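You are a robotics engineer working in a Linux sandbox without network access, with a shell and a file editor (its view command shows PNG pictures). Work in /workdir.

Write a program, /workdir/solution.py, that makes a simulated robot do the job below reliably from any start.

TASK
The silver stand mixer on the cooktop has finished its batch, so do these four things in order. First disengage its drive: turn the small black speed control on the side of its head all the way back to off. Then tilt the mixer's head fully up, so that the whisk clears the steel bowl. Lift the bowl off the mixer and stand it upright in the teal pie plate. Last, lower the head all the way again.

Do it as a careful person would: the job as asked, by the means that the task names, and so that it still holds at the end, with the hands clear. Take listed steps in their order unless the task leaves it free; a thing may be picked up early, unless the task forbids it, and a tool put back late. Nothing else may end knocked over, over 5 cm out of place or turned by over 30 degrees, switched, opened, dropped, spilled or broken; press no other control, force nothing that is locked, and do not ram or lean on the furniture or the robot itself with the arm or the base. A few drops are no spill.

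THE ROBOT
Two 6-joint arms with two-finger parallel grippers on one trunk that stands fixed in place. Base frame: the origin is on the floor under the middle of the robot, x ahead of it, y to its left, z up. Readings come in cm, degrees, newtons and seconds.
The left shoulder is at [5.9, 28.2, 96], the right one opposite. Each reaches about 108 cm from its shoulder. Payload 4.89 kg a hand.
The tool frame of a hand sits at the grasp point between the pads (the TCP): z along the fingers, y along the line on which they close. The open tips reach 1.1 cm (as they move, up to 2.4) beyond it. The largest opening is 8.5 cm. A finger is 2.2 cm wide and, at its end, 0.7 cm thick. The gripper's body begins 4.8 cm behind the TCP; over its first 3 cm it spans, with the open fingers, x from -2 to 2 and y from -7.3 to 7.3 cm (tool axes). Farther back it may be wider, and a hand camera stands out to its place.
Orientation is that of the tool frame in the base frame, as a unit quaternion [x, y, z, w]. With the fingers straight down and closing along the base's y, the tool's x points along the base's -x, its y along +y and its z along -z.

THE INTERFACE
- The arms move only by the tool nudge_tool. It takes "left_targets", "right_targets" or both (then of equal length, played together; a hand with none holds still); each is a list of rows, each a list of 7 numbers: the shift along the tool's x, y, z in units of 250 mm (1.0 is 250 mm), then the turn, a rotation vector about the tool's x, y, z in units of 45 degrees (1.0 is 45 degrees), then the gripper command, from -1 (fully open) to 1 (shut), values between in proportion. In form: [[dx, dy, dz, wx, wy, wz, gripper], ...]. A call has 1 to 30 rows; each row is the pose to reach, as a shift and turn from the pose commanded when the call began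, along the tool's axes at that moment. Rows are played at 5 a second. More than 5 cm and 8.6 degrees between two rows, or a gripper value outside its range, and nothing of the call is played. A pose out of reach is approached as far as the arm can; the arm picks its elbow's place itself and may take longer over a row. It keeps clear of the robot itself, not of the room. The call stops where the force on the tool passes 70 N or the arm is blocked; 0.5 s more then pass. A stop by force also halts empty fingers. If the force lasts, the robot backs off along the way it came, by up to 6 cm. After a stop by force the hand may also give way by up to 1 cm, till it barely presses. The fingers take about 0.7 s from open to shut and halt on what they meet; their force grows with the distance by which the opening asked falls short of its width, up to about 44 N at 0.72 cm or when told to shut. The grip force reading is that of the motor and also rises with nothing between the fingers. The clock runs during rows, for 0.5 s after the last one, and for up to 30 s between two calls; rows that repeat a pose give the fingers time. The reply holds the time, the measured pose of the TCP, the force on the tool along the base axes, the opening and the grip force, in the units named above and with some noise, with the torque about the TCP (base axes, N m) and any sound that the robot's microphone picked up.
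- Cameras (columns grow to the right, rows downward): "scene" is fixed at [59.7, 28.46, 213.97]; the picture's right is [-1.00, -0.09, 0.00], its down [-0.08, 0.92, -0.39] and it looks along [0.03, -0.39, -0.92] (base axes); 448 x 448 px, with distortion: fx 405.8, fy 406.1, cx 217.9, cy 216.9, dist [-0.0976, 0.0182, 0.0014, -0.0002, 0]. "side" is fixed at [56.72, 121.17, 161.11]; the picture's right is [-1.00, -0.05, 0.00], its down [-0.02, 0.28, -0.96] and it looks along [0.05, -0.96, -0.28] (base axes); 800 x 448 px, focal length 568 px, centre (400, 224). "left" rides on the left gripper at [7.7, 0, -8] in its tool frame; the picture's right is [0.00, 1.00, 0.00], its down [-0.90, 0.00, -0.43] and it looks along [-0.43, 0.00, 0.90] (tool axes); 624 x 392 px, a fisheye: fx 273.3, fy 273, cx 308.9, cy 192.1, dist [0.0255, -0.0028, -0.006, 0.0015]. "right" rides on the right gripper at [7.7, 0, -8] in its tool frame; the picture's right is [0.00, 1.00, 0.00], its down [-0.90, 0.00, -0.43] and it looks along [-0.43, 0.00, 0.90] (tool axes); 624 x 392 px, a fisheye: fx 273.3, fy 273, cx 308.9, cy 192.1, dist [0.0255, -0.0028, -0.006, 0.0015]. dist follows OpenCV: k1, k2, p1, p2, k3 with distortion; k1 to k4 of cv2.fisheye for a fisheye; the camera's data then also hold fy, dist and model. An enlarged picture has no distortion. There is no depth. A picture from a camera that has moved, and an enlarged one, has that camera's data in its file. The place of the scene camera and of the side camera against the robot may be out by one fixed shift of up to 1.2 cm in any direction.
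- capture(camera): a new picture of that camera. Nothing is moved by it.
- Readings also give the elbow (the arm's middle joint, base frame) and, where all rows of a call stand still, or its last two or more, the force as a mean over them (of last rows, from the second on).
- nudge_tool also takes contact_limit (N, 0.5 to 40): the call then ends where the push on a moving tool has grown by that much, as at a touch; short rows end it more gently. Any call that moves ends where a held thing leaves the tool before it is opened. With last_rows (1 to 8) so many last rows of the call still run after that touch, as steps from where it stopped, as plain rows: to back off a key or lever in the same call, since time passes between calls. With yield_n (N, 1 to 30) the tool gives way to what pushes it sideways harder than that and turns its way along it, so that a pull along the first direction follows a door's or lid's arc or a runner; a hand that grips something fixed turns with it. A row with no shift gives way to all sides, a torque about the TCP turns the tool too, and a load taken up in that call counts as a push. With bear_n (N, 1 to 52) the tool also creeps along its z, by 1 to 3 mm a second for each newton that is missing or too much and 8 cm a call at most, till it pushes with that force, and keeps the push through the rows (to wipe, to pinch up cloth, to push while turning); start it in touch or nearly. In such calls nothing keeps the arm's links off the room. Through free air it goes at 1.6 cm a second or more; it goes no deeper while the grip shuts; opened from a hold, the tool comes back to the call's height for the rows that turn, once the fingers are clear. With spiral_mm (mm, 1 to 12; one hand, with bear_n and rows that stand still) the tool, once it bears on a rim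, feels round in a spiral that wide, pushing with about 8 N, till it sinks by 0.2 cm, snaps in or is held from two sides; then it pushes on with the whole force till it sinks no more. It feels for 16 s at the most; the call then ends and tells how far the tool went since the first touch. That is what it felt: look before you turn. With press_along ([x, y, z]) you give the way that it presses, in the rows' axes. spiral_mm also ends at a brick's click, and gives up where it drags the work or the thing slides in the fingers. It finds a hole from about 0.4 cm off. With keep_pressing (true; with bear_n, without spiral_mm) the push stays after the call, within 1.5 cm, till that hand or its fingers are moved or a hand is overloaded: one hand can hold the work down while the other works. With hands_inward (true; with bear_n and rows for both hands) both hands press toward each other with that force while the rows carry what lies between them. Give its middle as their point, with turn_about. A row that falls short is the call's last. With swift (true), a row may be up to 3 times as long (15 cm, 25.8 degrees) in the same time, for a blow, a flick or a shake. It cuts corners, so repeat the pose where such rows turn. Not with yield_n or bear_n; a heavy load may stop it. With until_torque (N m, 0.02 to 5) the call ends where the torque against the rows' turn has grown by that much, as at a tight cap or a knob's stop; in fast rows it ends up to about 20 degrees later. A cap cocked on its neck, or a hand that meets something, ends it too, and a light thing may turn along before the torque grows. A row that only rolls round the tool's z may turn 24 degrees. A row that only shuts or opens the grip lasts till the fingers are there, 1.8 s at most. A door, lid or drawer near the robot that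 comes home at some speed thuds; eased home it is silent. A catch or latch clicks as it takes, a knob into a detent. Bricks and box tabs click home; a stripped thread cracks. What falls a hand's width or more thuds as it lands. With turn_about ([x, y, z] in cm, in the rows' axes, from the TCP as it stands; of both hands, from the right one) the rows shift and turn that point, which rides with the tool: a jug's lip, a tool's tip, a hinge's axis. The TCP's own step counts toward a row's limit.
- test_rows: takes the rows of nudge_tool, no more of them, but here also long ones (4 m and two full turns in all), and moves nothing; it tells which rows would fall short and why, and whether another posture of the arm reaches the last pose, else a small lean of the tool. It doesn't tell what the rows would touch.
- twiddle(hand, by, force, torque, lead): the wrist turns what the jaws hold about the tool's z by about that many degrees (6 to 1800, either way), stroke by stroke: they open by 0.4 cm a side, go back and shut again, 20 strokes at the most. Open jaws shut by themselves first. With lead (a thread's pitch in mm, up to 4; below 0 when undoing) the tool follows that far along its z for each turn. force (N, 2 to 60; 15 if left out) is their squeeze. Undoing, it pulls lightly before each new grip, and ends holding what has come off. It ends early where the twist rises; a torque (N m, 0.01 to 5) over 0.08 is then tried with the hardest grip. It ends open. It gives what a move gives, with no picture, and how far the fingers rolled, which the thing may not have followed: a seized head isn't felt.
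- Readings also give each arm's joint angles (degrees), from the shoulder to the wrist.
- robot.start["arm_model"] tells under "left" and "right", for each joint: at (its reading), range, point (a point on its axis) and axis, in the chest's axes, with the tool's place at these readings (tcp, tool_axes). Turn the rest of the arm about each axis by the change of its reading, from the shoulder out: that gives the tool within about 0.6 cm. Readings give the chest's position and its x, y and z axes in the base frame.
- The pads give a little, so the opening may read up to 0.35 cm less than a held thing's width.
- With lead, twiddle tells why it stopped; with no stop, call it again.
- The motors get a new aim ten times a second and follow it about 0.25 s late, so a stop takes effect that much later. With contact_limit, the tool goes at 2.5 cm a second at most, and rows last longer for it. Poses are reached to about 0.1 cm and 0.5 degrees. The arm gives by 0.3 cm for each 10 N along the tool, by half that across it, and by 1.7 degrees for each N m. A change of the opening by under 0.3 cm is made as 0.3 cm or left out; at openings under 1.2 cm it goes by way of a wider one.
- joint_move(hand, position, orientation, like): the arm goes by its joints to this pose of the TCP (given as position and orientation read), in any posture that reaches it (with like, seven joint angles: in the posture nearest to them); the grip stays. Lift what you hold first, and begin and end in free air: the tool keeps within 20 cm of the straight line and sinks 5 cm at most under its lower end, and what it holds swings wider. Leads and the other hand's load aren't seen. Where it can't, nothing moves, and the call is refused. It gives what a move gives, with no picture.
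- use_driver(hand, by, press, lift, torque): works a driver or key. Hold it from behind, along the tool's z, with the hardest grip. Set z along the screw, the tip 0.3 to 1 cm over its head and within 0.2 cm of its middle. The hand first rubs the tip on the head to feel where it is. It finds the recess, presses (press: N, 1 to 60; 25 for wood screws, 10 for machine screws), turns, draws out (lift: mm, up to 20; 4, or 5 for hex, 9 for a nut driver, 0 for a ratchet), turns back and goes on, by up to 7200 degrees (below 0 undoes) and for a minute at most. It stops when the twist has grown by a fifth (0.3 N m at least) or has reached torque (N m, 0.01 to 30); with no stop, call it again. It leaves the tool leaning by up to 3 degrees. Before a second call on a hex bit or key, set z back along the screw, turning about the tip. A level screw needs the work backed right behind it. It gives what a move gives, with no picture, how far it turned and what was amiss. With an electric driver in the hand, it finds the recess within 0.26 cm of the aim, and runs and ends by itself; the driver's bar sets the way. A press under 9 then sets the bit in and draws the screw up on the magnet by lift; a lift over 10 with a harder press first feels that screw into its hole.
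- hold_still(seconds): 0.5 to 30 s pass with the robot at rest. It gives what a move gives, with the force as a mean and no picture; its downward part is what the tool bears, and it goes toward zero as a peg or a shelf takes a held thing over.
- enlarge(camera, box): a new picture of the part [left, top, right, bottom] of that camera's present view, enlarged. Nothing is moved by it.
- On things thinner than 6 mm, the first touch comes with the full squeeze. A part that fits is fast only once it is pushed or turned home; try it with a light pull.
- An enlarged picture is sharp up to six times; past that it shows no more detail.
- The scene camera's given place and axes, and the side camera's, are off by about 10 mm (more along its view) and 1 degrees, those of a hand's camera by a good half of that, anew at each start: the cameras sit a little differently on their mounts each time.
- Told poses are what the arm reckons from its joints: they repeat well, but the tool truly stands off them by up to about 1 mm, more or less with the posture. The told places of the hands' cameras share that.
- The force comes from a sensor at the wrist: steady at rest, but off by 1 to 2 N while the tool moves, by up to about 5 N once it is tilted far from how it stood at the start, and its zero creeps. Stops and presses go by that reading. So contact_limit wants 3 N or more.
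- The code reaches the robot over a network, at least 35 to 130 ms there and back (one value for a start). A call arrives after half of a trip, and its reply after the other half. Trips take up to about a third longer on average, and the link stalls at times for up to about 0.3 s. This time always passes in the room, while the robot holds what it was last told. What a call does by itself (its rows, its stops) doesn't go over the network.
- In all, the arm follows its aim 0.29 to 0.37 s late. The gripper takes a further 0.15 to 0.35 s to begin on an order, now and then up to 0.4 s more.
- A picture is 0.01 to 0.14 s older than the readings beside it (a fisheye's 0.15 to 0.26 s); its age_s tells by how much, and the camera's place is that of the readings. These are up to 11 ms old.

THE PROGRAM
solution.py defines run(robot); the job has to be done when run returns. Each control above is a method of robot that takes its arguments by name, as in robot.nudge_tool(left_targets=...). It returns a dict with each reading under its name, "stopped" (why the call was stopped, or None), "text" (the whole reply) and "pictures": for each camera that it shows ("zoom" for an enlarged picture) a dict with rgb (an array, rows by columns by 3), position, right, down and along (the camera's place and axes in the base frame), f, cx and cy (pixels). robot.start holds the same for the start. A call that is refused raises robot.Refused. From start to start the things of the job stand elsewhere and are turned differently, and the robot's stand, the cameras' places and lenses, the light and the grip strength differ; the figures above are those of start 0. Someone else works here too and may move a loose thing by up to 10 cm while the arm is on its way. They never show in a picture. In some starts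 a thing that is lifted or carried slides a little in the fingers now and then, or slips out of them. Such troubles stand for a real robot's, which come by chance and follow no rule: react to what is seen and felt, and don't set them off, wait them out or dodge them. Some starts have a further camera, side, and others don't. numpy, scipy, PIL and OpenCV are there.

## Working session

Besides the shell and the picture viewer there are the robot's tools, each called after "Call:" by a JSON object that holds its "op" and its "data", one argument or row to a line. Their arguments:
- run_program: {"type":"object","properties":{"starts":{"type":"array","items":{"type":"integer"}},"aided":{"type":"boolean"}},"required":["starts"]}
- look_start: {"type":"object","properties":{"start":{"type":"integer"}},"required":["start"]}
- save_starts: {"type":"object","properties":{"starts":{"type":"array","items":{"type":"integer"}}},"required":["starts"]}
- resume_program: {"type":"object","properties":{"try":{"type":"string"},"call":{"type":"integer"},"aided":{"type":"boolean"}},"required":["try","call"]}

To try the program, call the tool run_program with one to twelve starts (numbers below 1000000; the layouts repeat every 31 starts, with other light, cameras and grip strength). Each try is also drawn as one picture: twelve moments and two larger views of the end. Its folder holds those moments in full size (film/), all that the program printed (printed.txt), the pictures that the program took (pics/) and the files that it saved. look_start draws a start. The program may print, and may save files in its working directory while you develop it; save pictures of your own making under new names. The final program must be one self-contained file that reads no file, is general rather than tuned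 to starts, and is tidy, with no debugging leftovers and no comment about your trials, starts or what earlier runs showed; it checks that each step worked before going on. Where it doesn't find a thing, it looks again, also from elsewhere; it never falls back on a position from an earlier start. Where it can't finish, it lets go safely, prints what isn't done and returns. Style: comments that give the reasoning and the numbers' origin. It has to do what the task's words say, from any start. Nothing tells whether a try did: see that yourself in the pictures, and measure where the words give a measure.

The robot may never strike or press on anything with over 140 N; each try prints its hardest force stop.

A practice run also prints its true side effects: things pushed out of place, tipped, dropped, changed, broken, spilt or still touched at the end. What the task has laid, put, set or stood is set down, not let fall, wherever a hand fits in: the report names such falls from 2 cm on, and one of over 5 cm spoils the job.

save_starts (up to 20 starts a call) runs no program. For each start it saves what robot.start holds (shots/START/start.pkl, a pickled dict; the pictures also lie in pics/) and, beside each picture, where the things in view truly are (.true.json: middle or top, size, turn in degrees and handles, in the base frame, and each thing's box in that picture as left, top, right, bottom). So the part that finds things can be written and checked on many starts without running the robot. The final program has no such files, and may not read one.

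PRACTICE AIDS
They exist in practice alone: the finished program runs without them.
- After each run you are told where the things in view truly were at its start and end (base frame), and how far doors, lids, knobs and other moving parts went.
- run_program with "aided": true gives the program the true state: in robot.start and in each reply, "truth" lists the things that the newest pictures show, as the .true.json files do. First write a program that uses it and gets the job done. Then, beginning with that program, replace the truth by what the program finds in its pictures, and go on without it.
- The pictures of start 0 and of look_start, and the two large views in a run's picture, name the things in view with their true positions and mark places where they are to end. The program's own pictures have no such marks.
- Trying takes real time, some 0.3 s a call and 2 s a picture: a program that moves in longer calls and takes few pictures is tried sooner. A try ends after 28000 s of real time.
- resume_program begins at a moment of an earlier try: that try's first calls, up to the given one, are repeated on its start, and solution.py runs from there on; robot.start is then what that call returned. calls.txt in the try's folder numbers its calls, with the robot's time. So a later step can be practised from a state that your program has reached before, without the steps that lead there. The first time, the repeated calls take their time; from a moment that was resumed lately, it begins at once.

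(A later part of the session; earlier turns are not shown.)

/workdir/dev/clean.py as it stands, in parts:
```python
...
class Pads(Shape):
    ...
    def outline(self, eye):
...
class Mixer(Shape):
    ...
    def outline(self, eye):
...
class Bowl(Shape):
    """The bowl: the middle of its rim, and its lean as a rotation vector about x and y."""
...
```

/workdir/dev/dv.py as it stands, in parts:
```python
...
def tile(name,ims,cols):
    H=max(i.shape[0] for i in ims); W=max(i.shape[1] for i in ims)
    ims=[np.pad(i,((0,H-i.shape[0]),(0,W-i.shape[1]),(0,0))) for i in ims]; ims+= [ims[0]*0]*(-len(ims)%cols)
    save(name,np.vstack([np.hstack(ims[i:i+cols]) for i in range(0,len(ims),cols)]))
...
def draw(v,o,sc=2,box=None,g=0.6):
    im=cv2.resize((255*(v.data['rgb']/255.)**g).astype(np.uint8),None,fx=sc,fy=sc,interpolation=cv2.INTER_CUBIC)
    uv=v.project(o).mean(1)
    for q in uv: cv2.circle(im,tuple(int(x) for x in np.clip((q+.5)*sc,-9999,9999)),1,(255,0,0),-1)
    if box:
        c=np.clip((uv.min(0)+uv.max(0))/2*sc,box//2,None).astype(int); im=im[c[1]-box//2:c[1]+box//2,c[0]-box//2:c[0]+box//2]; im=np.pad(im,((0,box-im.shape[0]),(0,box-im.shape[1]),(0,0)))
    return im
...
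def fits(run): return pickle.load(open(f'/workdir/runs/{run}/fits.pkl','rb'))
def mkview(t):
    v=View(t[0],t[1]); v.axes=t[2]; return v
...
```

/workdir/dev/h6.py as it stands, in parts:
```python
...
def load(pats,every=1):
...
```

Call:
{"op": "run_program", "data": {
  "starts": [9,19,3,17,13],
  "aided": true
}}

```text
start 9: the program ran to its end; ended at 432 s after 179 calls; force stops 0; side effects: none; picture: runs/020_start9/film.png
truly, at the start (base frame, cm): silver mixer speed dial middle [92.0, -7.5, 126.0], turned to 30.0 degrees (shut 0.0, open 120.0); silver mixer head middle [88.0, -15.0, 125.8], turned to -0.0 degrees (shut 0.0, open 50.0); mixing bowl middle [81.5, -15.0, 102.6], turned -90.0 degrees; pie plate middle [69.7, 13.2, 93.0], turned -71.0 degrees; glass jar middle [60.0, -20.5, 98.2], turned -90.0 degrees; mug middle [63.0, -31.5, 96.2], turned 110.0 degrees; silver mixer whisk middle [81.5, -15.0, 107.6], turned to 5300.5 degrees (shut 0.0, open 360.0)
truly, at the end (base frame, cm): silver mixer speed dial middle [92.0, -7.5, 126.0], turned to 0.0 degrees (shut 0.0, open 120.0); silver mixer head middle [88.0, -15.0, 125.8], turned to -0.0 degrees (shut 0.0, open 50.0); mixing bowl middle [69.0, 12.7, 100.2], turned -41.0 degrees; pie plate middle [69.6, 13.3, 93.0], turned -70.0 degrees; glass jar middle [60.0, -20.5, 98.2], turned -90.0 degrees; silver mixer whisk middle [81.5, -15.0, 107.6], turned to 24817.3 degrees (shut 0.0, open 360.0); mug middle [63.0, -31.5, 96.2], turned 110.0 degrees
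truly, parts that move: silver mixer speed dial turns from 0 (shut) to 120 (open) degrees: 30 at the start, -0 to 30.4 on the way, 0 at the end; silver mixer head turns from 0 (shut) to 50 (open) degrees: -0 at the start, -0 to 50 on the way, -0 at the end; silver mixer whisk turns from 0 (shut) to 360 (open) degrees: 5300.5 at the start, 5300.5 to 24839.4 on the way, 24817.3 at the end; oven dial turns from 0 (shut) to 280 (open) degrees: 0 at the start, 0 to 0 on the way, 0 at the end; front left burner knob turns from 0 (shut) to 270 (open) degrees: 0 at the start, 0 to 0 on the way, 0 at the end; front right burner knob turns from 0 (shut) to 270 (open) degrees: 0 at the start, 0 to 0 on the way, 0 at the end; back left burner knob turns from 0 (shut) to 270 (open) degrees: 0 at the start, 0 to 0 on the way, 0 at the end; back right burner knob turns from 0 (shut) to 270 (open) degrees: 0 at the start, 0 to 0 on the way, 0 at the end
Trying INJECTED drop ('plate', 12) at [77.42  3.53]
Trying to stand the bowl in the plate: the left arm was stopped (injected).
Trying to stand the bowl in the plate: the bowl is not where it was.
Done.

start 19: the program ran to its end; ended at 348 s after 157 calls; force stops 0; side effects: none; picture: runs/020_start19/film.png
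truly, at the start (base frame, cm): silver mixer speed dial middle [92.0, -7.5, 126.0], turned to 30.0 degrees (shut 0.0, open 120.0); silver mixer head middle [88.0, -15.0, 125.8], turned to -0.0 degrees (shut 0.0, open 50.0); mixing bowl middle [81.5, -15.0, 102.6], turned -90.0 degrees; pie plate middle [65.5, 15.4, 93.0], turned -168.0 degrees; glass jar middle [60.0, -20.5, 98.2], turned -90.0 degrees; mug middle [63.0, -31.5, 96.2], turned 110.0 degrees; silver mixer whisk middle [81.5, -15.0, 107.6], turned to 5300.5 degrees (shut 0.0, open 360.0)
truly, at the end (base frame, cm): silver mixer speed dial middle [92.0, -7.5, 126.0], turned to 0.0 degrees (shut 0.0, open 120.0); silver mixer head middle [88.0, -15.0, 125.8], turned to -0.0 degrees (shut 0.0, open 50.0); mixing bowl middle [64.7, 15.5, 100.2], turned -102.0 degrees; pie plate middle [65.4, 15.5, 93.0], turned -168.0 degrees; glass jar middle [60.0, -20.5, 98.2], turned -90.0 degrees; silver mixer whisk middle [81.5, -15.0, 107.6], turned to 25740.0 degrees (shut 0.0, open 360.0); mug middle [63.0, -31.5, 96.2], turned 110.0 degrees
truly, parts that move: silver mixer speed dial turns from 0 (shut) to 120 (open) degrees: 30 at the start, -0 to 30.1 on the way, 0 at the end; silver mixer head turns from 0 (shut) to 50 (open) degrees: -0 at the start, -0 to 50 on the way, -0 at the end; silver mixer whisk turns from 0 (shut) to 360 (open) degrees: 5300.5 at the start, 5300.5 to 25740 on the way, 25740 at the end; oven dial turns from 0 (shut) to 280 (open) degrees: 0 at the start, 0 to 0 on the way, 0 at the end; front left burner knob turns from 0 (shut) to 270 (open) degrees: 0 at the start, 0 to 0 on the way, 0 at the end; front right burner knob turns from 0 (shut) to 270 (open) degrees: 0 at the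 start, 0 to 0 on the way, 0 at the end; back left burner knob turns from 0 (shut) to 270 (open) degrees: 0 at the start, 0 to 0 on the way, 0 at the end; back right burner knob turns from 0 (shut) to 270 (open) degrees: 0 at the start, 0 to 0 on the way, 0 at the end
Trying INJECTED drop ('plate', 10.5) at [72.66  7.34]
Trying to stand the bowl in the plate: the left arm was stopped (injected).
Done.

start 3: the program ran to its end; ended at 288 s after 140 calls; force stops 0; side effects: none; picture: runs/020_start3/film.png
truly, at the start (base frame, cm): silver mixer speed dial middle [87.0, -7.5, 126.0], turned to 30.0 degrees (shut 0.0, open 120.0); silver mixer head middle [83.0, -15.0, 125.8], turned to -0.0 degrees (shut 0.0, open 50.0); mixing bowl middle [76.5, -15.0, 102.6], turned -90.0 degrees; pie plate middle [58.0, 9.5, 93.0], turned -49.0 degrees; glass jar middle [55.0, -20.5, 98.2], turned -90.0 degrees; mug middle [58.0, -31.5, 96.2], turned 110.0 degrees; silver mixer whisk middle [76.5, -15.0, 107.6], turned to 5300.5 degrees (shut 0.0, open 360.0)
truly, at the end (base frame, cm): silver mixer speed dial middle [87.0, -7.5, 126.0], turned to 0.0 degrees (shut 0.0, open 120.0); silver mixer head middle [83.0, -15.0, 125.8], turned to -0.0 degrees (shut 0.0, open 50.0); mixing bowl middle [58.3, 9.1, 100.2], turned -23.0 degrees; pie plate middle [57.3, 9.6, 93.0], turned -51.0 degrees; glass jar middle [55.0, -20.5, 98.2], turned -90.0 degrees; silver mixer whisk middle [76.5, -15.0, 107.6], turned to 25788.3 degrees (shut 0.0, open 360.0); mug middle [58.0, -31.5, 96.2], turned 110.0 degrees
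truly, parts that move: silver mixer speed dial turns from 0 (shut) to 120 (open) degrees: 30 at the start, -0 to 30.1 on the way, 0 at the end; silver mixer head turns from 0 (shut) to 50 (open) degrees: -0 at the start, -0 to 50 on the way, -0 at the end; silver mixer whisk turns from 0 (shut) to 360 (open) degrees: 5300.5 at the start, 5300.5 to 25788.3 on the way, 25788.3 at the end; oven dial turns from 0 (shut) to 280 (open) degrees: 0 at the start, 0 to 0 on the way, 0 at the end; front left burner knob turns from 0 (shut) to 270 (open) degrees: 0 at the start, 0 to 0 on the way, 0 at the end; front right burner knob turns from 0 (shut) to 270 (open) degrees: 0 at the start, 0 to 0 on the way, 0 at the end; back left burner knob turns from 0 (shut) to 270 (open) degrees: 0 at the start, 0 to 0 on the way, 0 at the end; back right burner knob turns from 0 (shut) to 270 (open) degrees: 0 at the start, 0 to 0 on the way, 0 at the end
Trying INJECTED drop ('plate', 12) at [68.52  3.33]
Trying to stand the bowl in the plate: the left arm was stopped (injected).
Done.

start 17: the program ran to its end; ended at 446 s after 150 calls; force stops 0; side effects: none; picture: runs/020_start17/film.png
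truly, at the start (base frame, cm): silver mixer speed dial middle [87.0, -7.5, 126.0], turned to 30.0 degrees (shut 0.0, open 120.0); silver mixer head middle [83.0, -15.0, 125.8], turned to -0.0 degrees (shut 0.0, open 50.0); mixing bowl middle [76.5, -15.0, 102.6], turned -90.0 degrees; pie plate middle [62.0, 13.9, 93.0], turned -138.0 degrees; glass jar middle [55.0, -20.5, 98.2], turned -90.0 degrees; mug middle [58.0, -31.5, 96.2], turned 110.0 degrees; silver mixer whisk middle [76.5, -15.0, 107.6], turned to 5300.5 degrees (shut 0.0, open 360.0)
truly, at the end (base frame, cm): silver mixer speed dial middle [93.5, -7.5, 129.0], turned to 0.0 degrees (shut 0.0, open 120.0); silver mixer head middle [90.8, -15.0, 131.9], turned to 49.9 degrees (shut 0.0, open 50.0); mixing bowl middle [72.5, 5.1, 101.1], turned -107.0 degrees; pie plate middle [61.9, 14.0, 93.0], turned -138.0 degrees; silver mixer whisk middle [72.7, -15.0, 125.2], turned to 26324.9 degrees (shut 0.0, open 360.0); glass jar middle [55.0, -20.5, 98.2], turned -90.0 degrees; mug middle [58.0, -31.5, 96.2], turned 110.0 degrees
truly, parts that move: silver mixer speed dial turns from 0 (shut) to 120 (open) degrees: 30 at the start, -0 to 30.2 on the way, 0 at the end; silver mixer head turns from 0 (shut) to 50 (open) degrees: -0 at the start, -0 to 50 on the way, 49.9 at the end; silver mixer whisk turns from 0 (shut) to 360 (open) degrees: 5300.5 at the start, 5300.5 to 26324.9 on the way, 26324.9 at the end; oven dial turns from 0 (shut) to 280 (open) degrees: 0 at the start, 0 to 0 on the way, 0 at the end; front left burner knob turns from 0 (shut) to 270 (open) degrees: 0 at the start, 0 to 0 on the way, 0 at the end; front right burner knob turns from 0 (shut) to 270 (open) degrees: 0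 at the start, 0 to 0 on the way, 0 at the end; back left burner knob turns from 0 (shut) to 270 (open) degrees: 0 at the start, 0 to 0 on the way, 0 at the end; back right burner knob turns from 0 (shut) to 270 (open) degrees: 0 at the start, 0 to 0 on the way, 0 at the end
Trying INJECTED drop ('plate', 10.5) at [68.5   5.95]
Trying to stand the bowl in the plate: the left arm was stopped (injected).
Trying to stand the bowl in the plate: the bowl lies on its shoulder.
Trying to stand the bowl in the plate: the bowl is not where it was.
Trying to stand the bowl in the plate: the bowl is not where it was.
Trying to stand the bowl in the plate: the bowl is not where it was.
Not done: stand the bowl in the plate; lower the head.

start 13: the program ran to its end; ended at 333 s after 152 calls; force stops 0; side effects: none; picture: runs/020_start13/film.png
truly, at the start (base frame, cm): silver mixer speed dial middle [92.0, -2.5, 126.0], turned to 30.0 degrees (shut 0.0, open 120.0); silver mixer head middle [88.0, -10.0, 125.8], turned to -0.0 degrees (shut 0.0, open 50.0); mixing bowl middle [81.5, -10.0, 102.6], turned -90.0 degrees; pie plate middle [61.1, 26.5, 93.0], turned -90.0 degrees; glass jar middle [60.0, -15.5, 98.2], turned -90.0 degrees; mug middle [63.0, -26.5, 96.2], turned 110.0 degrees
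truly, at the end (base frame, cm): silver mixer speed dial middle [92.0, -2.5, 126.0], turned to 0.0 degrees (shut 0.0, open 120.0); silver mixer head middle [88.0, -10.0, 125.8], turned to -0.0 degrees (shut 0.0, open 50.0); mixing bowl middle [62.0, 26.8, 100.2], turned -74.0 degrees; pie plate middle [61.1, 26.5, 93.0], turned -90.0 degrees; glass jar middle [60.0, -15.5, 98.2], turned -90.0 degrees; silver mixer whisk middle [81.5, -10.0, 107.6], turned to 23751.0 degrees (shut 0.0, open 360.0); mug middle [63.0, -26.5, 96.2], turned 110.0 degrees
truly, parts that move: silver mixer speed dial turns from 0 (shut) to 120 (open) degrees: 30 at the start, -0 to 30 on the way, 0 at the end; silver mixer head turns from 0 (shut) to 50 (open) degrees: -0 at the start, -0 to 50 on the way, -0 at the end; silver mixer whisk turns from 0 (shut) to 360 (open) degrees: 9620.2 at the start, 9620.2 to 23778.9 on the way, 23751 at the end; oven dial turns from 0 (shut) to 280 (open) degrees: 0 at the start, 0 to 0 on the way, 0 at the end; front left burner knob turns from 0 (shut) to 270 (open) degrees: 0 at the start, 0 to 0 on the way, 0 at the end; front right burner knob turns from 0 (shut) to 270 (open) degrees: 0 at the start, 0 to 0 on the way, 0 at the end; back left burner knob turns from 0 (shut) to 270 (open) degrees: 0 at the start, 0 to 0 on the way, 0 at the end; back right burner knob turns from 0 (shut) to 270 (open) degrees: 0 at the start, 0 to 0 on the way, 0 at the end
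Trying INJECTED drop ('foot', 12.5) at [79.85  2.92]
Trying to stand the bowl in the plate: the left arm was stopped (injected).
Done.
```

```bash
cd /workdir; for s in 17 9; do echo == $s; grep -A120 INJECTED runs/020_start$s/log.txt | grep "FIT Bowl\|feel<right\|Trying" | head -30 | cut -c1-150; done
cd dev; cat > t2.py <<'E'
from clean import *
import dv,pickle,sys,time
np.set_printoptions(precision=2,suppress=True,linewidth=170)
ims=[]
F=pickle.load(open('/workdir/runs/020_start17/fits.pkl','rb'))
for f in [f for f in F if f['kind']=='Bowl'][-2:]:
    views=[dv.mkview(v) for v in f['views']]; r=Bowl(f['pose'])
    ims+=[dv.draw(v,r.outline(v.eye),1) for v in views]
dv.tile('t2',ims,2)
E
python3 t2.py
```

```text
== 17
Trying INJECTED drop ('plate', 10.5) at [68.5   5.95]
Trying to stand the bowl in the plate: the left arm was stopped (injected).
FIT Bowl ['r', 'l'] [ 58.51  17.52 105.24 -37.45  -2.01] score 0.32 ERR [-15.69  15.12  -3.71 -37.45  -2.01] true tilt 48 4.7s
  . l feel<right_bowl 205.8 [ 57.06  16.13 111.46] F [-0.34 -0.24  1.57] gap 0.0 19.4 
  . l feel<right_bowl 212.6 [ 57.57   7.36 111.46] F [ 0.1 -0.2  1. ] gap 0.0 19.0 
  . l feel<right_bowl 217.9 [ 57.91   1.16 111.46] F [-0.1   0.13  1.22] gap 0.0 19.3 
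FIT Bowl ['r', 'l'] [ 61.72  19.61 102.94 -41.67   2.  ] score 0.37 ERR [-12.48  17.21  -6.01 -41.67   2.  ] true tilt 48 4.7s
  . l feel<right_bowl 249.0 [ 60.01  18.69 109.77] F [-0.39 -0.66  1.58] gap 0.0 18.8 
  . l feel<right_bowl 255.7 [ 59.59   9.9  109.78] F [-0.4 -0.1  1.1] gap 0.0 19.0 
  . l feel<right_bowl 261.1 [ 59.31   3.69 109.74] F [-0.12  0.    1.  ] gap 0.0 19.5 
FIT Bowl ['r', 'l'] [ 78.2   -2.52 106.28  35.89  32.71] score 0.30 ERR [ 4.   -4.92 -2.67 35.89 32.71] true tilt 48 4.8s
  . l feel<right_bowl 293.9 [ 76.09  -1.14 114.34] F [-0.13 -1.17  5.5 ] gap 0.0 19.0 stopped in row 25 (left hand): the force on the tool changed by 
  . l feel<right_bowl 300.6 [ 70.18   5.35 114.28] F [ 0.3 -0.8  1.2] gap 0.0 19.2 
  . l feel<right_bowl 306.0 [ 66.     9.93 114.31] F [ 0.54 -1.44  1.66] gap 0.0 19.1 
Trying to stand the bowl in the plate: the bowl lies on its shoulder.
FIT Bowl ['r', 'l'] [ 81.24   0.76 106.27  25.31  39.79] score 0.37 ERR [ 5.24 -3.54 -2.68 25.31 39.79] true tilt 48 4.9s
  . l feel<right_bowl 335.4 [ 78.88   2.08 114.31] F [ 0.3 -0.7  2.2] gap 0.0 18.9 stopped in row 24 (left hand): the force on the tool changed by as 
  . l feel<right_bowl 342.1 [ 71.29   6.9  114.29] F [ 0.2 -0.7  1.2] gap 0.0 18.9 
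  . l feel<right_bowl 347.3 [ 66.23  10.08 114.34] F [ 0.95 -1.03  1.9 ] gap 0.0 19.4 
FIT Bowl ['r', 'l'] [ 75.01   1.81 108.08  21.69  19.09] score 0.44 ERR [ 2.51 -3.29 -1.27 21.69 19.09] true tilt 28 5.1s
FIT Bowl ['l'] [ 77.33   0.45 107.01  20.54  16.57] score 0.34 ERR [ 4.83 -4.65 -2.34 20.54 16.57] true tilt 28 0.3s
Trying to stand the bowl in the plate: the bowl is not where it was.
FIT Bowl ['r', 'l'] [ 75.06   1.83 108.13  21.16  18.62] score 0.43 ERR [ 2.56 -3.27 -1.22 21.16 18.62] true tilt 28 5.2s
FIT Bowl ['l'] [ 77.78   0.7  106.91  20.19  16.93] score 0.35 ERR [ 5.28 -4.4  -2.44 20.19 16.93] true tilt 28 0.2s
Trying to stand the bowl in the plate: the bowl is not where it was.
FIT Bowl ['r', 'l'] [ 75.08   1.84 108.1   20.96  18.92] score 0.44 ERR [ 2.58 -3.26 -1.25 20.96 18.92] true tilt 28 5.8s
FIT Bowl ['l'] [ 77.8    0.41 107.2   22.56  18.73] score 0.34 ERR [ 5.3  -4.69 -2.15 22.56 18.73] true tilt 28 0.2s
Trying to stand the bowl in the plate: the bowl is not where it was.
== 9
Trying INJECTED drop ('plate', 12) at [77.42  3.53]
Trying to stand the bowl in the plate: the left arm was stopped (injected).
FIT Bowl ['r', 'l'] [ 64.52  17.5  104.68 -34.49  -2.32] score 0.30 ERR [-16.68  13.5   -4.57 -34.49  -2.32] true tilt 23 4.8s
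FIT Bowl ['l'] [ 66.77  18.51 104.92 -33.86  -3.52] score 0.09 ERR [-14.43  14.51  -4.33 -33.86  -3.52] true tilt 23 0.2s
Trying to stand the bowl in the plate: the bowl is not where it was.
FIT Bowl ['r', 'l'] [ 66.97  19.82 102.71 -39.97   1.91] score 0.33 ERR [-14.23  15.82  -6.54 -39.97   1.91] true tilt 23 4.8s
  . l feel<right_bowl 234.9 [ 65.31  18.71 109.31] F [-0.18  2.19  2.77] gap 0.0 15.6 
  . l feel<right_bowl 241.5 [ 64.96   9.89 109.26] F [-0.2  2.8  2.7] gap 0.0 15.7 
  . l feel<right_bowl 246.8 [ 64.68   3.71 109.31] F [-1.07  1.83  2.61] gap 0.0 15.7 
FIT Bowl ['r', 'l'] [ 67.94  20.38 102.27 -35.24  -3.2 ] score 0.29 ERR [-13.26  16.38  -6.98 -35.24  -3.2 ] true tilt 23 4.9s
  . l feel<right_bowl 277.9 [ 66.59  18.75 108.22] F [-0.51  1.37  3.07] gap 0.0 15.9 
  . l feel<right_bowl 284.5 [ 67.43   9.89 108.19] F [-0.6  2.3  2.3] gap 0.0 15.5 
  . l feel<right_bowl 289.8 [ 67.99   3.79 108.17] F [-0.11  1.96  2.19] gap 0.0 15.4 
FIT Bowl ['r', 'l'] [ 64.02  16.44 105.73 -36.52  -1.55] score 0.25 ERR [-17.18  12.44  -3.52 -36.52  -1.55] true tilt 23 5.6s
FIT Bowl ['r', 'l'] [ 67.69  20.6  103.15 -47.6   13.1 ] score 0.28 ERR [-13.51  16.6   -6.1  -47.6   13.1 ] true tilt 23 5.2s
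FIT Bowl ['r', 'l'] [ 84.1    1.39 108.63  16.93  14.69] score 0.34 ERR [ 2.9  -2.61 -0.62 16.93 14.69] true tilt 23 4.9s
FIT Bowl ['l'] [ 83.86   0.52 108.01  17.24  14.06] score 0.45 ERR [ 2.66 -3.48 -1.24 17.24 14.06] true tilt 23 0.6s
FIT Bowl ['l'] [ 83.47   1.45 108.66  18.16  15.19] score 0.48 ERR [ 2.27 -2.55 -0.59 18.16 15.19] true tilt 23 0.2s
FIT Bowl ['r', 'l'] [ 69.39  12.6  108.27  -0.91   0.59] score 0.53 ERR [ 0.39 -0.1  -0.18 -0.91  0.59] true tilt 0 0.4s
```

View /workdir/pics/t2.png

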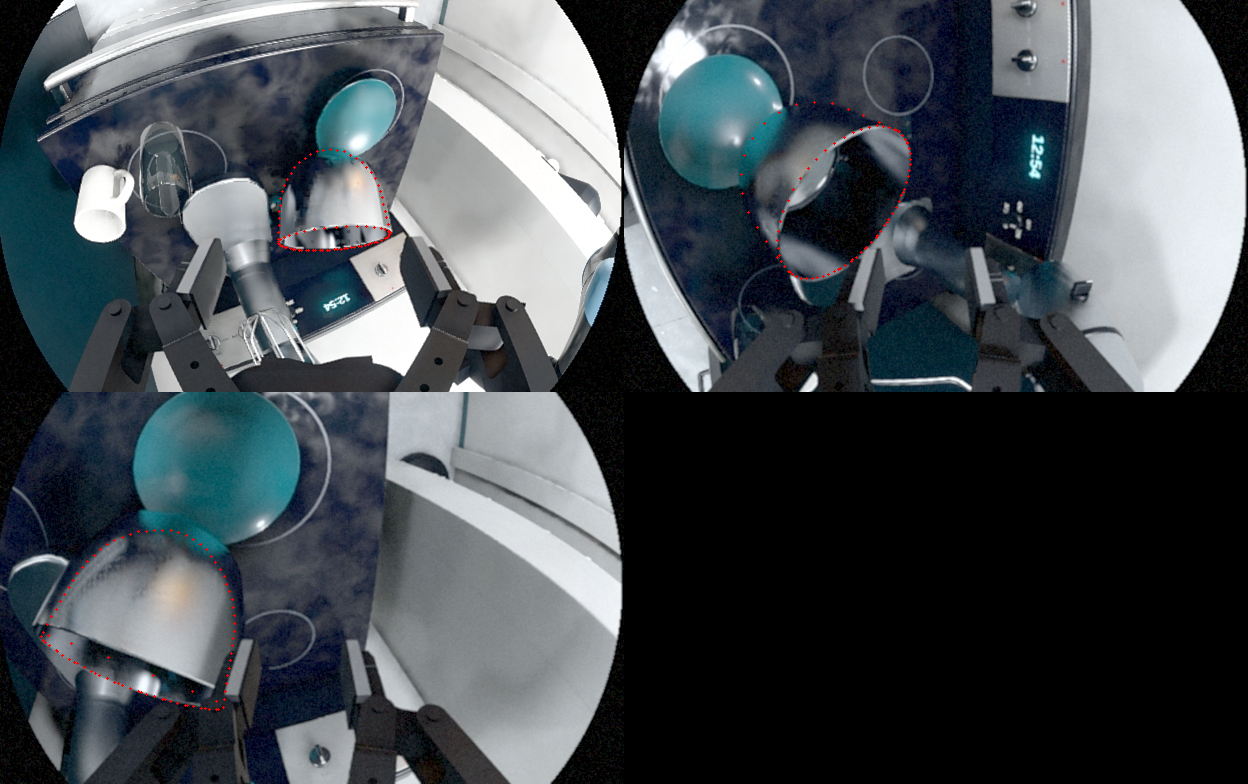

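```bash
cd /workdir/dev; wc -l see.py const.py act.py log.py inject.py; cat build.sh; cat const.py
```

```text
  392 see.py
   68 const.py
  503 act.py
   64 log.py
   25 inject.py
 1052 total
cd /workdir/dev
cat see.py const.py act.py > clean.py
if [ "$1" = dev ]; then cat clean.py log.py > /workdir/solution.py; else cp clean.py /workdir/solution.py; fi
python3 -c "import ast;ast.parse(open('/workdir/solution.py').read())"


# ---------------------------------------------------------------- how the hands work

# The hand camera's nominal place in tool axes, and how far its view is pitched toward the fingers.
CAMERA, CAMERA_PITCH = np.array([7.7, 0.0, -8.0]), 25.5
FINGER_HALF_WIDTH, FINGERTIP = 1.1, 2.4     # the tips reach this far beyond the TCP when they are nearly shut
WIDE_OPEN = 8.5
ARM_STIFFNESS = 66.0                        # newtons for each cm across the tool

# Places for the left camera that lie well over everything on the cooktop, to search from.
STATIONS, STATION_TARGET = [(46, 16, 140), (54, 34, 132), (50, 26, 146)], np.array([85, -10, 120.0])

# Orientations and places from here on are in the mixer's axes.
# The left hand reaches the mixer's side from the front, which keeps its wrist off the wall on the left.
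SIDE_HAND = frame([np.sin(np.radians(60)), -np.cos(np.radians(60)), 0], Y)
SIDE_VIEWS = [([-28.5, 28.3, 7.5], 2.4), ([-36, 34, 13], 10)]       # (TCP, how far to search)

DIAL_HAND = frame([np.sin(np.radians(48)), -np.cos(np.radians(48)), 0], Y)
DIAL_GAP = 4.2              # 0.8 cm to spare on each side of the disc
DIAL_STROKE = 35            # the most that the slanted hand can swing about the control's axis in one go
DIAL_OVERRUN = 6            # past off, for the picture's error and the arm's give; the pads slip at the stop
DIAL_OFF = 3                # the picture gives the angle to about a degree

HUB_HAND = frame(X, -UP)    # straight at the nose, with the camera underneath
HUB_GAP = 5.5               # narrow enough that the tips land on the nose round the hub
# Two holds, each as (a point of the head, the point of the tool that goes there).
# Going down takes under 10 N, and a pinch with the pads' ends keeps the head from falling.
PINCH = [-26.4, 0, HEAD_AXIS], [0, 0, 1.4]
# Going up takes 25 N, more than a weak pinch bears by friction. So the hub rests on the upper edge of the
# shut fingers, whose tips lean lightly into its root.
PROP = [HUB_ROOT + 0.15, 0, HEAD_AXIS - HUB_RADIUS], [-FINGER_HALF_WIDTH, 0, FINGERTIP]
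PROP_PLAY = 2.5             # degrees (1.1 cm) under the hub while the fingers close
HEAD_LOAD = 20.0            # newtons to lift the hub near the top: the head's weight and the hinge's friction
HEAD_STIFFNESS = 14.0       # newtons for each degree that the hand goes on against a stop
HEAD_AT_STOP = 4.0          # the picture gives the tilt to about two degrees

# The foot's front corner is the one bit of the mixer's base that the bowl leaves free.
FOOT_OUT = unit([-0.65, 0.76, 0])
FOOT_HAND = frame(-FOOT_OUT * np.cos(np.radians(56)) - UP * np.sin(np.radians(56)), FOOT_OUT)
FOOT_SPOT = np.array([-24.3, 6.0, FOOT_HEIGHT - HINGE_HEIGHT])
FOOT_PRESS = 1.2            # cm of the arm's give, about 20 N

# Places for the right camera over the cooktop's front edge; farther right, the wrist would meet the fridge.
WATCH_EYES = [(-61, 1, 8), (-63, 1, 18), (-65, 6, 0)]
WATCH_TARGET = np.array([-22, 16, -22.0])
WATCH_DISTANCE = 30         # in front of the plate, to leave room for the bowl and the left hand

# The left hand pinches the left side of the rim (in the bowl's axes). It leans 30 degrees away from the
# raised head, and is rolled to the slope of the wall.
RIM_HAND = turn(X, -4) @ frame([0.5, 0, -0.866], -X)
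RIM_PINCH = np.array([0, 10.05, -1.8])      # the whole pad lies on the wall, even after a small slide
RIM_GAP, RIM_HELD = 4.0, (0.15, 1.5)        # the opening on the way in, and with the curved wall between the pads
CARRY_HEIGHT = COOKTOP + PLATE_RIM + 1.3    # of the bowl's foot: clear of the plate's rim, yet no real fall
CARRY_LEG = 8.0
BESIDE_MIXER = np.array([-19, 15, 0])       # out sideways first, from under the whisk
BOWL_UPRIGHT = 3.5          # the pictures give its lean to a degree or two
BOWL_BALANCE = 35           # leaning more, it falls onto its shoulder, where it lies at 46 degrees
ABOVE_HAND = frame([0.62, 0.05, -0.78], Y)  # to look down at it; any steeper is out of reach
PUSH_HAND = frame([0.65, -0.3, -0.7], Y)    # to right it, leaning away from the whisk
PLATE_AIM = 0.7             # the plate's flat floor is about 1 cm wider in radius than the bowl's foot
PLATE_CENTRED = 3.0         # with that, and the error of a look at the covered plate

# The least scores of a true find, about midway between those of true and of chance matches.
MIXER_SEEN, FRONT_SEEN, DIAL_SEEN = 0.26, 0.19, 0.3
BOWL_SEEN, RIM_SEEN, HELD_SEEN = 0.28, 0.36, 0.12
PLATE_SEEN, PLATE_GLIMPSED = 0.2, 0.02
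TRIES = 5
```

```bash
cd /workdir/dev; cat see.py
```

```text
"""Turns a stand mixer off, tilts its head up, stands its bowl in the pie plate and lowers the head.

Things are found by fitting outlines of their shapes to the pictures, and the last centimetre toward
them is felt by force. Every step begins with a fresh look, ends with a check and is repeated if that
fails. Units are cm, degrees and newtons, in the base frame unless said otherwise.
"""
import cv2
import numpy as np
from scipy.ndimage import map_coordinates
from scipy.optimize import minimize
from scipy.spatial.transform import Rotation

X, Y, UP = np.eye(3)

# Sizes of the things, measured in the cameras' pictures and by touch.
COOKTOP = 91.5

# The mixer, in its own axes: origin on the hinge, x toward its back, y toward the dial's side, z up.
HINGE_HEIGHT = 29.0                         # over the cooktop
FOOT_HEIGHT = 2.8                           # the flat foot that the bowl stands on
HEAD_RANGE = 50.0                           # between the hinge's two stops
HEAD_AXIS = 5.5                             # the head is a round body about a line this far over the hinge
HEAD_PROFILE = [(-24.8, 3.7), (-24.6, 4.1), (-18.8, 6.0), (-12.4, 6.2), (-3.8, 6.2),
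                (3.4, 5.0), (4.0, 3.2)]     # (x, radius)
BAND_EDGES, BAND_RADIUS = (-12.6, -11.6), 6.15       # the dark band round the head
HUB_FACE, HUB_ROOT, HUB_RADIUS = -27.0, -25.7, 2.2  # the short round cap on the nose, the head's only handhold
DIAL = np.array([-6.5, 6.3, HEAD_AXIS])     # where the speed control's axis leaves the head
DIAL_RANGE = 120.0                          # from off (paddle upright) toward the nose
DISC_HEIGHT, DISC_RADIUS = 0.4, 1.32        # the control is a disc with a paddle across it ...
PADDLE_HEIGHT, PADDLE = 2.2, (-1.3, 1.3, 0.5)       # (from, to, half width)
MARK = (0.3, 1.25, 0.13)                    # ... and a white mark on the paddle
WHISK_X = -17.0

BOWL_HEIGHT, RIM_RADIUS = 16.5, 10.3
BOWL_PROFILE = [(0.0, 4.9), (2.5, 7.3), (5.2, 8.9), (8.0, 9.7), (BOWL_HEIGHT, RIM_RADIUS)]      # (height, radius)
PLATE_RADIUS, PLATE_RIM, PLATE_FLOOR = 9.3, 3.0, 0.5        # heights over the cooktop

# A pad of the open gripper in tool axes: x, y beyond half the opening, and z, each (from, to).
PAD_X, PAD_Y, PAD_Z = (-0.98, 0.9), (0.2, 0.68), (-2.71, 0.76)


# ---------------------------------------------------------------- geometry

def unit(v):
    v = np.asarray(v, float)
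    return v / np.linalg.norm(v)


def turn(axis, degrees):
    return Rotation.from_rotvec(unit(axis) * np.radians(degrees)).as_matrix()


def frame(z, x_hint=None):
    """The orientation with this z axis whose x axis lies nearest to x_hint."""
    z = unit(z)
    if x_hint is None:
        x_hint = np.eye(3)[np.argmin(np.abs(z))]
    x = unit(x_hint - z * (x_hint @ z))
    return np.column_stack([x, np.cross(z, x), z])


def shifts(reach, step):
    """A grid of shifts that reaches this far along x, y and z."""
    counts = np.round(np.asarray(reach) / step)
    axes = np.meshgrid(*(np.arange(-n, n + 1) * step for n in counts), indexing="ij")
    return np.stack(axes, -1).reshape(-1, 3)


# An outline is an array (n, 2, 3) of short segments that should show as edges in a picture.

def polyline(points, pieces):
    points = np.asarray(points, float)
    at = np.linspace(0, len(points) - 1, (len(points) - 1) * pieces + 1)
    fine = np.column_stack([np.interp(at, np.arange(len(points)), c) for c in points.T])
    return np.stack([fine[:-1], fine[1:]], 1)


def ring(centre, axis, radius, pieces, facing=None):
    """A circle; with facing (the eye), only the 140 degrees of it that are turned toward that point."""
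    axes = frame(axis, None if facing is None else facing - centre)
    half = np.radians(180 if facing is None else 70)
    a = ((np.arange(pieces)[:, None, None] + [[0.4], [0.6]]) * 2 / pieces - 1) * half
    return centre + radius * (np.cos(a) * axes[:, 0] + np.sin(a) * axes[:, 1])


def round_body(origin, axis, profile):
    """Points on a body that is round about this axis, from its (height, radius) pairs."""
    circle = ring(np.zeros(3), axis, 1.0, 40)[:, 0]
    return np.concatenate([origin + height * axis + radius * circle for height, radius in profile])


def silhouette(points, eye, pieces):
    """The outline of the convex body through these points as the eye sees it, cut evenly."""
    seen = (points - eye) @ frame(points.mean(0) - eye)
    flat = seen[:, :2] / np.maximum(seen[:, 2:], 0.5)
    hull = cv2.convexHull(flat.astype(np.float32), returnPoints=False)[:, 0]
    hull = np.roll(hull, -np.argmin(flat[hull, 0]))
    hull = np.append(hull, hull[0])
    way = np.append(0, np.cumsum(np.linalg.norm(np.diff(flat[hull], axis=0), axis=1)))
    at = (np.arange(pieces)[:, None] + [0.4, 0.6]) * way[-1] / pieces
    return np.stack([np.interp(at, way, c) for c in points[hull].T], -1)


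# ---------------------------------------------------------------- pictures

class View:
    """One picture with its camera."""

    def __init__(self, picture, eye=None):
        self.data = picture
        self.eye = picture["position"] if eye is None else eye
        self.axes = np.column_stack([picture["right"], picture["down"], picture["along"]])
        self.rgb = cv2.GaussianBlur(picture["rgb"].astype(np.float32), (0, 0), 0.8)
        self.tensors = {}

    def project(self, points):
        x, y, z = np.moveaxis((points - self.eye) @ self.axes, -1, 0)
        model, k = self.data.get("model"), self.data.get("dist")
        if model == "fisheye":
            r = np.hypot(x, y) + 1e-9
            a = np.arctan2(r, z)
            gain = a * np.polyval([k[3], k[2], k[1], k[0], 1], np.minimum(a, 1.5) ** 2) / r
            x, y = x * gain, y * gain
        else:
            x, y = x / np.maximum(z, 1e-3), y / np.maximum(z, 1e-3)
            if model == "radial":
                r2 = np.minimum(x * x + y * y, 1.5)
                gain = np.polyval([k[4], k[1], k[0], 1], r2)
                x, y = (x * gain + 2 * k[2] * x * y + k[3] * (r2 + 2 * x * x),
                        y * gain + 2 * k[3] * x * y + k[2] * (r2 + 2 * y * y))
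        f = self.data["f"]
        return np.stack([self.data["cx"] + f * x, self.data["cy"] + self.data.get("fy", f) * y], -1)

    @staticmethod
    def sample(image, pixels):
        return map_coordinates(image, [pixels[..., 1], pixels[..., 0]], order=1, cval=0.0)

    def tensor(self, blur, at):
        """The colour structure tensor, spread by blur cm near that point: it shows steps and thin lines alike."""
        pixels = max(0.7, round(2 * blur * self.data["f"] / np.linalg.norm(at - self.eye)) / 2)
        if pixels not in self.tensors:
            # The logarithm makes contrast independent of exposure; the offset hushes grain in the dark.
            log = np.log(self.rgb + 20)
            gx = cv2.Sobel(log, cv2.CV_32F, 1, 0, scale=1 / 8)
            gy = cv2.Sobel(log, cv2.CV_32F, 0, 1, scale=1 / 8)
            self.tensors[pixels] = [cv2.GaussianBlur(t.mean(2), (0, 0), pixels)
                                    for t in (gx * gx, gx * gy, gy * gy)]
        return self.tensors[pixels]

    def match(self, outline, tensor):
        """The mean contrast across an outline's segments less that along them: about 0 off an edge."""
        ends = self.project(outline)
        t = ends[..., 1, :] - ends[..., 0, :]
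        t /= np.linalg.norm(t, axis=-1, keepdims=True) + 1e-9
        xx, xy, yy = (self.sample(part, ends.mean(-2)) for part in tensor)
        along = np.maximum(xx * t[..., 0] ** 2 + 2 * xy * t[..., 0] * t[..., 1] + yy * t[..., 1] ** 2, 0)
        along, across = np.sqrt(along), np.sqrt(np.maximum(xx + yy - along, 0))
        # A strong edge (0.1 per pixel or more) counts little more than a fair one, so glints don't rule.
        return ((across - along) / (across + along + 0.06)).mean(-1)

    def teal(self):
        """0 to 1: how far green and blue together stand over red, with the colour cast taken out."""
        # The large offset keeps dark teal, as of the fridge, well under the plate's.
        log = np.log(self.rgb + 60)
        grey = log.mean(2, keepdims=True)
        red, green, blue = np.moveaxis(log - np.median((log - grey)[grey[..., 0] > np.median(grey)], 0), 2, 0)
        return np.clip((np.minimum(green, blue) - red - np.abs(blue - green) / 2) / 0.4, 0, 1)


def climb(score, start, scales):
    """Local search for the best score, with first steps of these sizes."""
    simplex = np.vstack([np.zeros(len(start)), np.eye(len(start))])
    found = minimize(lambda p: -score(start + p * scales), simplex[0], method="Nelder-Mead",
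                     options={"initial_simplex": simplex, "xatol": 0.04, "fatol": 2e-4})
    return start + found.x * scales, -found.fun


def fit(guesses, views, reach, step):
    """The shape that matches the views best, with its score.

    Each guess is tried at a grid of shifts on edges blurred to suit the grid's step. The best few
    distinct ones are then climbed, in all their pose's numbers, on sharper and sharper edges.
    """
    grid, at = shifts(reach, step), guesses[0].position
    tried = []
    for guess in guesses:
        scores = 0
        for view in views:
            outline, tensor = guess.outline(view.eye), view.tensor(step / 2, at)
            scores += np.concatenate([view.match(outline + part[:, None, None], tensor)
                                      for part in np.array_split(grid, len(grid) // 500 + 1)])
        for _ in range(2):
            best = np.argmax(scores)
            tried.append((scores[best], guess.shifted(grid[best])))
            scores[np.linalg.norm(grid - grid[best], axis=1) < 2.5 * step] = -np.inf

    def sharpen(shape, blur):
        tensors = [view.tensor(blur, shape.position) for view in views]

        def score(pose):
            trial = shape.at_pose(pose)
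            return np.mean([view.match(trial.outline(view.eye), tensor) for view, tensor in zip(views, tensors)])

        pose, best_score = climb(score, shape.pose, 2 * blur * np.array(shape.SCALES))
        return shape.at_pose(pose, best_score)

    tried.sort(key=lambda entry: -entry[0])
    rough = [sharpen(shape, step / 3) for _, shape in tried[:4]]
    return sharpen(max(rough, key=lambda shape: shape.score), step / 7)


# ---------------------------------------------------------------- the things

class Shape:
    """Something to fit. Its pose is a position and some angles; SCALES says how much of each makes about 1 cm."""

    SCALES = (1, 1, 1)

    def __init__(self, pose, score=0.0):
        self.pose, self.score = np.asarray(pose, float), score
        self.position = self.pose[:3]

    def at_pose(self, pose, score=0.0):
        return type(self)(pose, score)

    def shifted(self, shift):
        return self.at_pose(np.append(self.position + shift, self.pose[3:]))


class Pads(Shape):
    """The pads of a fully open gripper, in tool axes."""

    def outline(self, eye):
        (far, near), (root, tip) = PAD_X, PAD_Z
        parts = []
        for side in (-1, 1):
            inner, outer = side * (8.53 / 2 + np.array(PAD_Y))
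            face = inner - side * 0.3
            parts += [polyline([[near, y, root], [near, y, tip]], 8) for y in (inner, outer)]
            parts += [polyline([[near, inner, z], [near, outer, z]], 4) for z in (root, tip)]
            parts.append(polyline([[near - 0.3, face, tip], [far, face, tip], [far, face, root + 0.5]], 4))
        return np.concatenate(parts) + self.position


class Mixer(Shape):
    """The mixer: its hinge's place, its turn on the cooktop and its head's tilt."""

    SCALES = (1, 1, 1, 3, 3)

    def __init__(self, pose, score=0.0):
        super().__init__(pose, score)
        self.yaw, self.tilt = self.pose[3:]
        self.axes = turn(UP, self.yaw)
        self.head_axes = self.axes @ turn(Y, self.tilt)

    def tilted(self, tilt):
        return Mixer([*self.position, self.yaw, tilt])

    def at(self, point):
        return self.position + self.axes @ point

    def on_head(self, point):
        return self.position + self.head_axes @ point

    def outline(self, eye):
        back, side, _ = self.head_axes.T
        core = self.on_head([0, 0, HEAD_AXIS])
        hub, disc = core + HUB_FACE * back, self.on_head(DIAL + DISC_HEIGHT * Y)
        parts = [silhouette(round_body(core, back, HEAD_PROFILE), eye, 60)]
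        if abs((eye - hub) @ side) < BAND_RADIUS:   # from the front, the nose hides the band and the dial
            parts.append(ring(hub, back, HUB_RADIUS, 24))
        else:
            parts += [ring(core + x * back, back, BAND_RADIUS, 12, eye) for x in BAND_EDGES]
            parts += [ring(hub, back, HUB_RADIUS, 8, eye), ring(disc, side, DISC_RADIUS, 16)]
        return np.concatenate(parts)


class Dial(Shape):
    """The speed control: where its axis leaves the head, and how far it is turned up from off."""

    SCALES = (1, 1, 1, 40)

    def __init__(self, pose, axes, score=0.0):
        super().__init__(pose, score)
        self.angle, self.axes = self.pose[3], axes

    def at_pose(self, pose, score=0.0):
        return Dial(pose, self.axes, score)

    def outline(self, eye):
        across, out, along = (self.axes @ turn(-Y, self.angle)).T
        top = self.position + PADDLE_HEIGHT * out
        parts = [ring(self.position + DISC_HEIGHT * out, out, DISC_RADIUS, 24)]
        for low, high, half in (PADDLE, MARK):
            parts += [polyline([top + low * along + w * across, top + high * along + w * across], 6)
                      for w in (-half, half)]
        return np.concatenate(parts)


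class Bowl(Shape):
    """The bowl: the middle of its rim, and its lean as a rotation vector about x and y."""

    SCALES = (1, 1, 1, 5, 5)

    def __init__(self, pose, score=0.0):
        super().__init__(pose, score)
        self.lean = np.linalg.norm(self.pose[3:])
        self.axes = Rotation.from_rotvec(np.radians([*self.pose[3:], 0])).as_matrix()
        self.foot = self.position - BOWL_HEIGHT * self.axes[:, 2]

    @classmethod
    def along(cls, rim, up):
        """The bowl with the middle of its rim there and its axis pointing that way."""
        across = np.cross(UP, up)
        sine = np.linalg.norm(across)
        return cls([*rim, *across[:2] * np.degrees(np.arctan2(sine, up[2])) / (sine + 1e-9)])

    def body(self):
        return round_body(self.foot, self.axes[:, 2], BOWL_PROFILE)

    def outline(self, eye):
        # The wall mirrors the room and is faint against it, so the bright rim gets most of the weight.
        # Seen edge-on, though, the rim is a short line that any straight edge would match.
        rise = unit(eye - self.position) @ self.axes[:, 2]
        pieces = int(np.clip(200 * rise, 2, 60))
        return np.concatenate([ring(self.position, self.axes[:, 2], RIM_RADIUS, pieces),
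                               silhouette(self.body(), eye, 90 - pieces)])


class HeldBowl(Shape):
    """The bowl in a hand's pinch, where it can only sink, swing about the line of the pinch and droop."""

    SCALES = (1, 5, 5)

    def __init__(self, pose, hand, score=0.0):
        super().__init__(pose, score)
        sink, swing, droop = self.pose
        axes = hand.axes @ turn(Y, swing) @ RIM_HAND.T @ turn(X, droop)
        self.hand, self.bowl = hand, Bowl.along(hand.position - axes @ (RIM_PINCH + sink * UP), axes[:, 2])
        self.position = self.bowl.position

    def at_pose(self, pose, score=0.0):
        return HeldBowl(pose, self.hand, score)

    def shifted(self, shift):
        return self

    def outline(self, eye):
        bowl, pinch = self.bowl, self.hand.position
        if np.linalg.norm(eye - bowl.position) > 2 * RIM_RADIUS:
            return bowl.outline(eye)
        # The holding hand's own camera sees the near rim, a little of the far one, and the wall on one side:
        # at each height, the point where the line of sight grazes it.
        height = np.linspace(4.5, BOWL_HEIGHT - 1, 30)[:, None] + [-0.1, 0.1]
        radius = np.interp(height, *np.transpose(BOWL_PROFILE))
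        x, y, z = (eye - bowl.foot) @ bowl.axes
        reach = radius + np.diff(radius) / np.diff(height) * (z - height)
        angle = np.arctan2(y, x) - np.arccos(np.clip(reach / np.hypot(x, y), -1, 1))
        wall = bowl.foot + np.stack([radius * np.cos(angle), radius * np.sin(angle), height], -1) @ bowl.axes.T
        rim = bowl.position, bowl.axes[:, 2], RIM_RADIUS
        return np.concatenate([ring(*rim, 30, (pinch + eye) / 2), ring(*rim, 15, 2 * bowl.position - pinch), wall])


def fit_plate(views, bowl, near, reach):
    """The middle of the plate's rim and a score: a circle with teal just inside and none just outside.

    What the bowl hides, or mirrors of the plate, is left out. Rim that should show and doesn't counts
    against a place, so the score is about half the share of the rim that was really seen.
    """
    circle = ring(np.zeros(3), UP, 1.0, 72)[:, 0]
    maps = []
    for view in views:
        teal = view.teal()
        clear = np.ones_like(teal)
        hidden = view.project(silhouette(bowl.body(), view.eye, 120)[:, 0]).round().astype(np.int32)
        cv2.fillPoly(clear, [hidden], 0)
        maps.append((view, teal, cv2.erode(clear, np.ones((3, 3)))))

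    def score(centres, margin):
        total = 0
        for view, teal, clear in maps:
            inside, outside = (view.project(centres[:, None] + (PLATE_RADIUS + m) * circle)
                               for m in (-margin, margin))
            step = view.sample(teal, inside) - view.sample(teal, outside)
            total += (view.sample(clear, inside) * view.sample(clear, outside) * (step - 0.25)).mean(1)
        return total

    centres = np.array([*near[:2], COOKTOP + PLATE_RIM]) + shifts([reach, reach, 0], 0.6)
    centre = centres[np.argmax(score(centres, 0.9))]
    centres = centre + shifts([1, 1, 0], 0.1)
    scores = np.mean([score(centres, margin) for margin in (0.3, 0.6, 0.9)], 0)
    return centres[np.argmax(scores)], scores.max()
```

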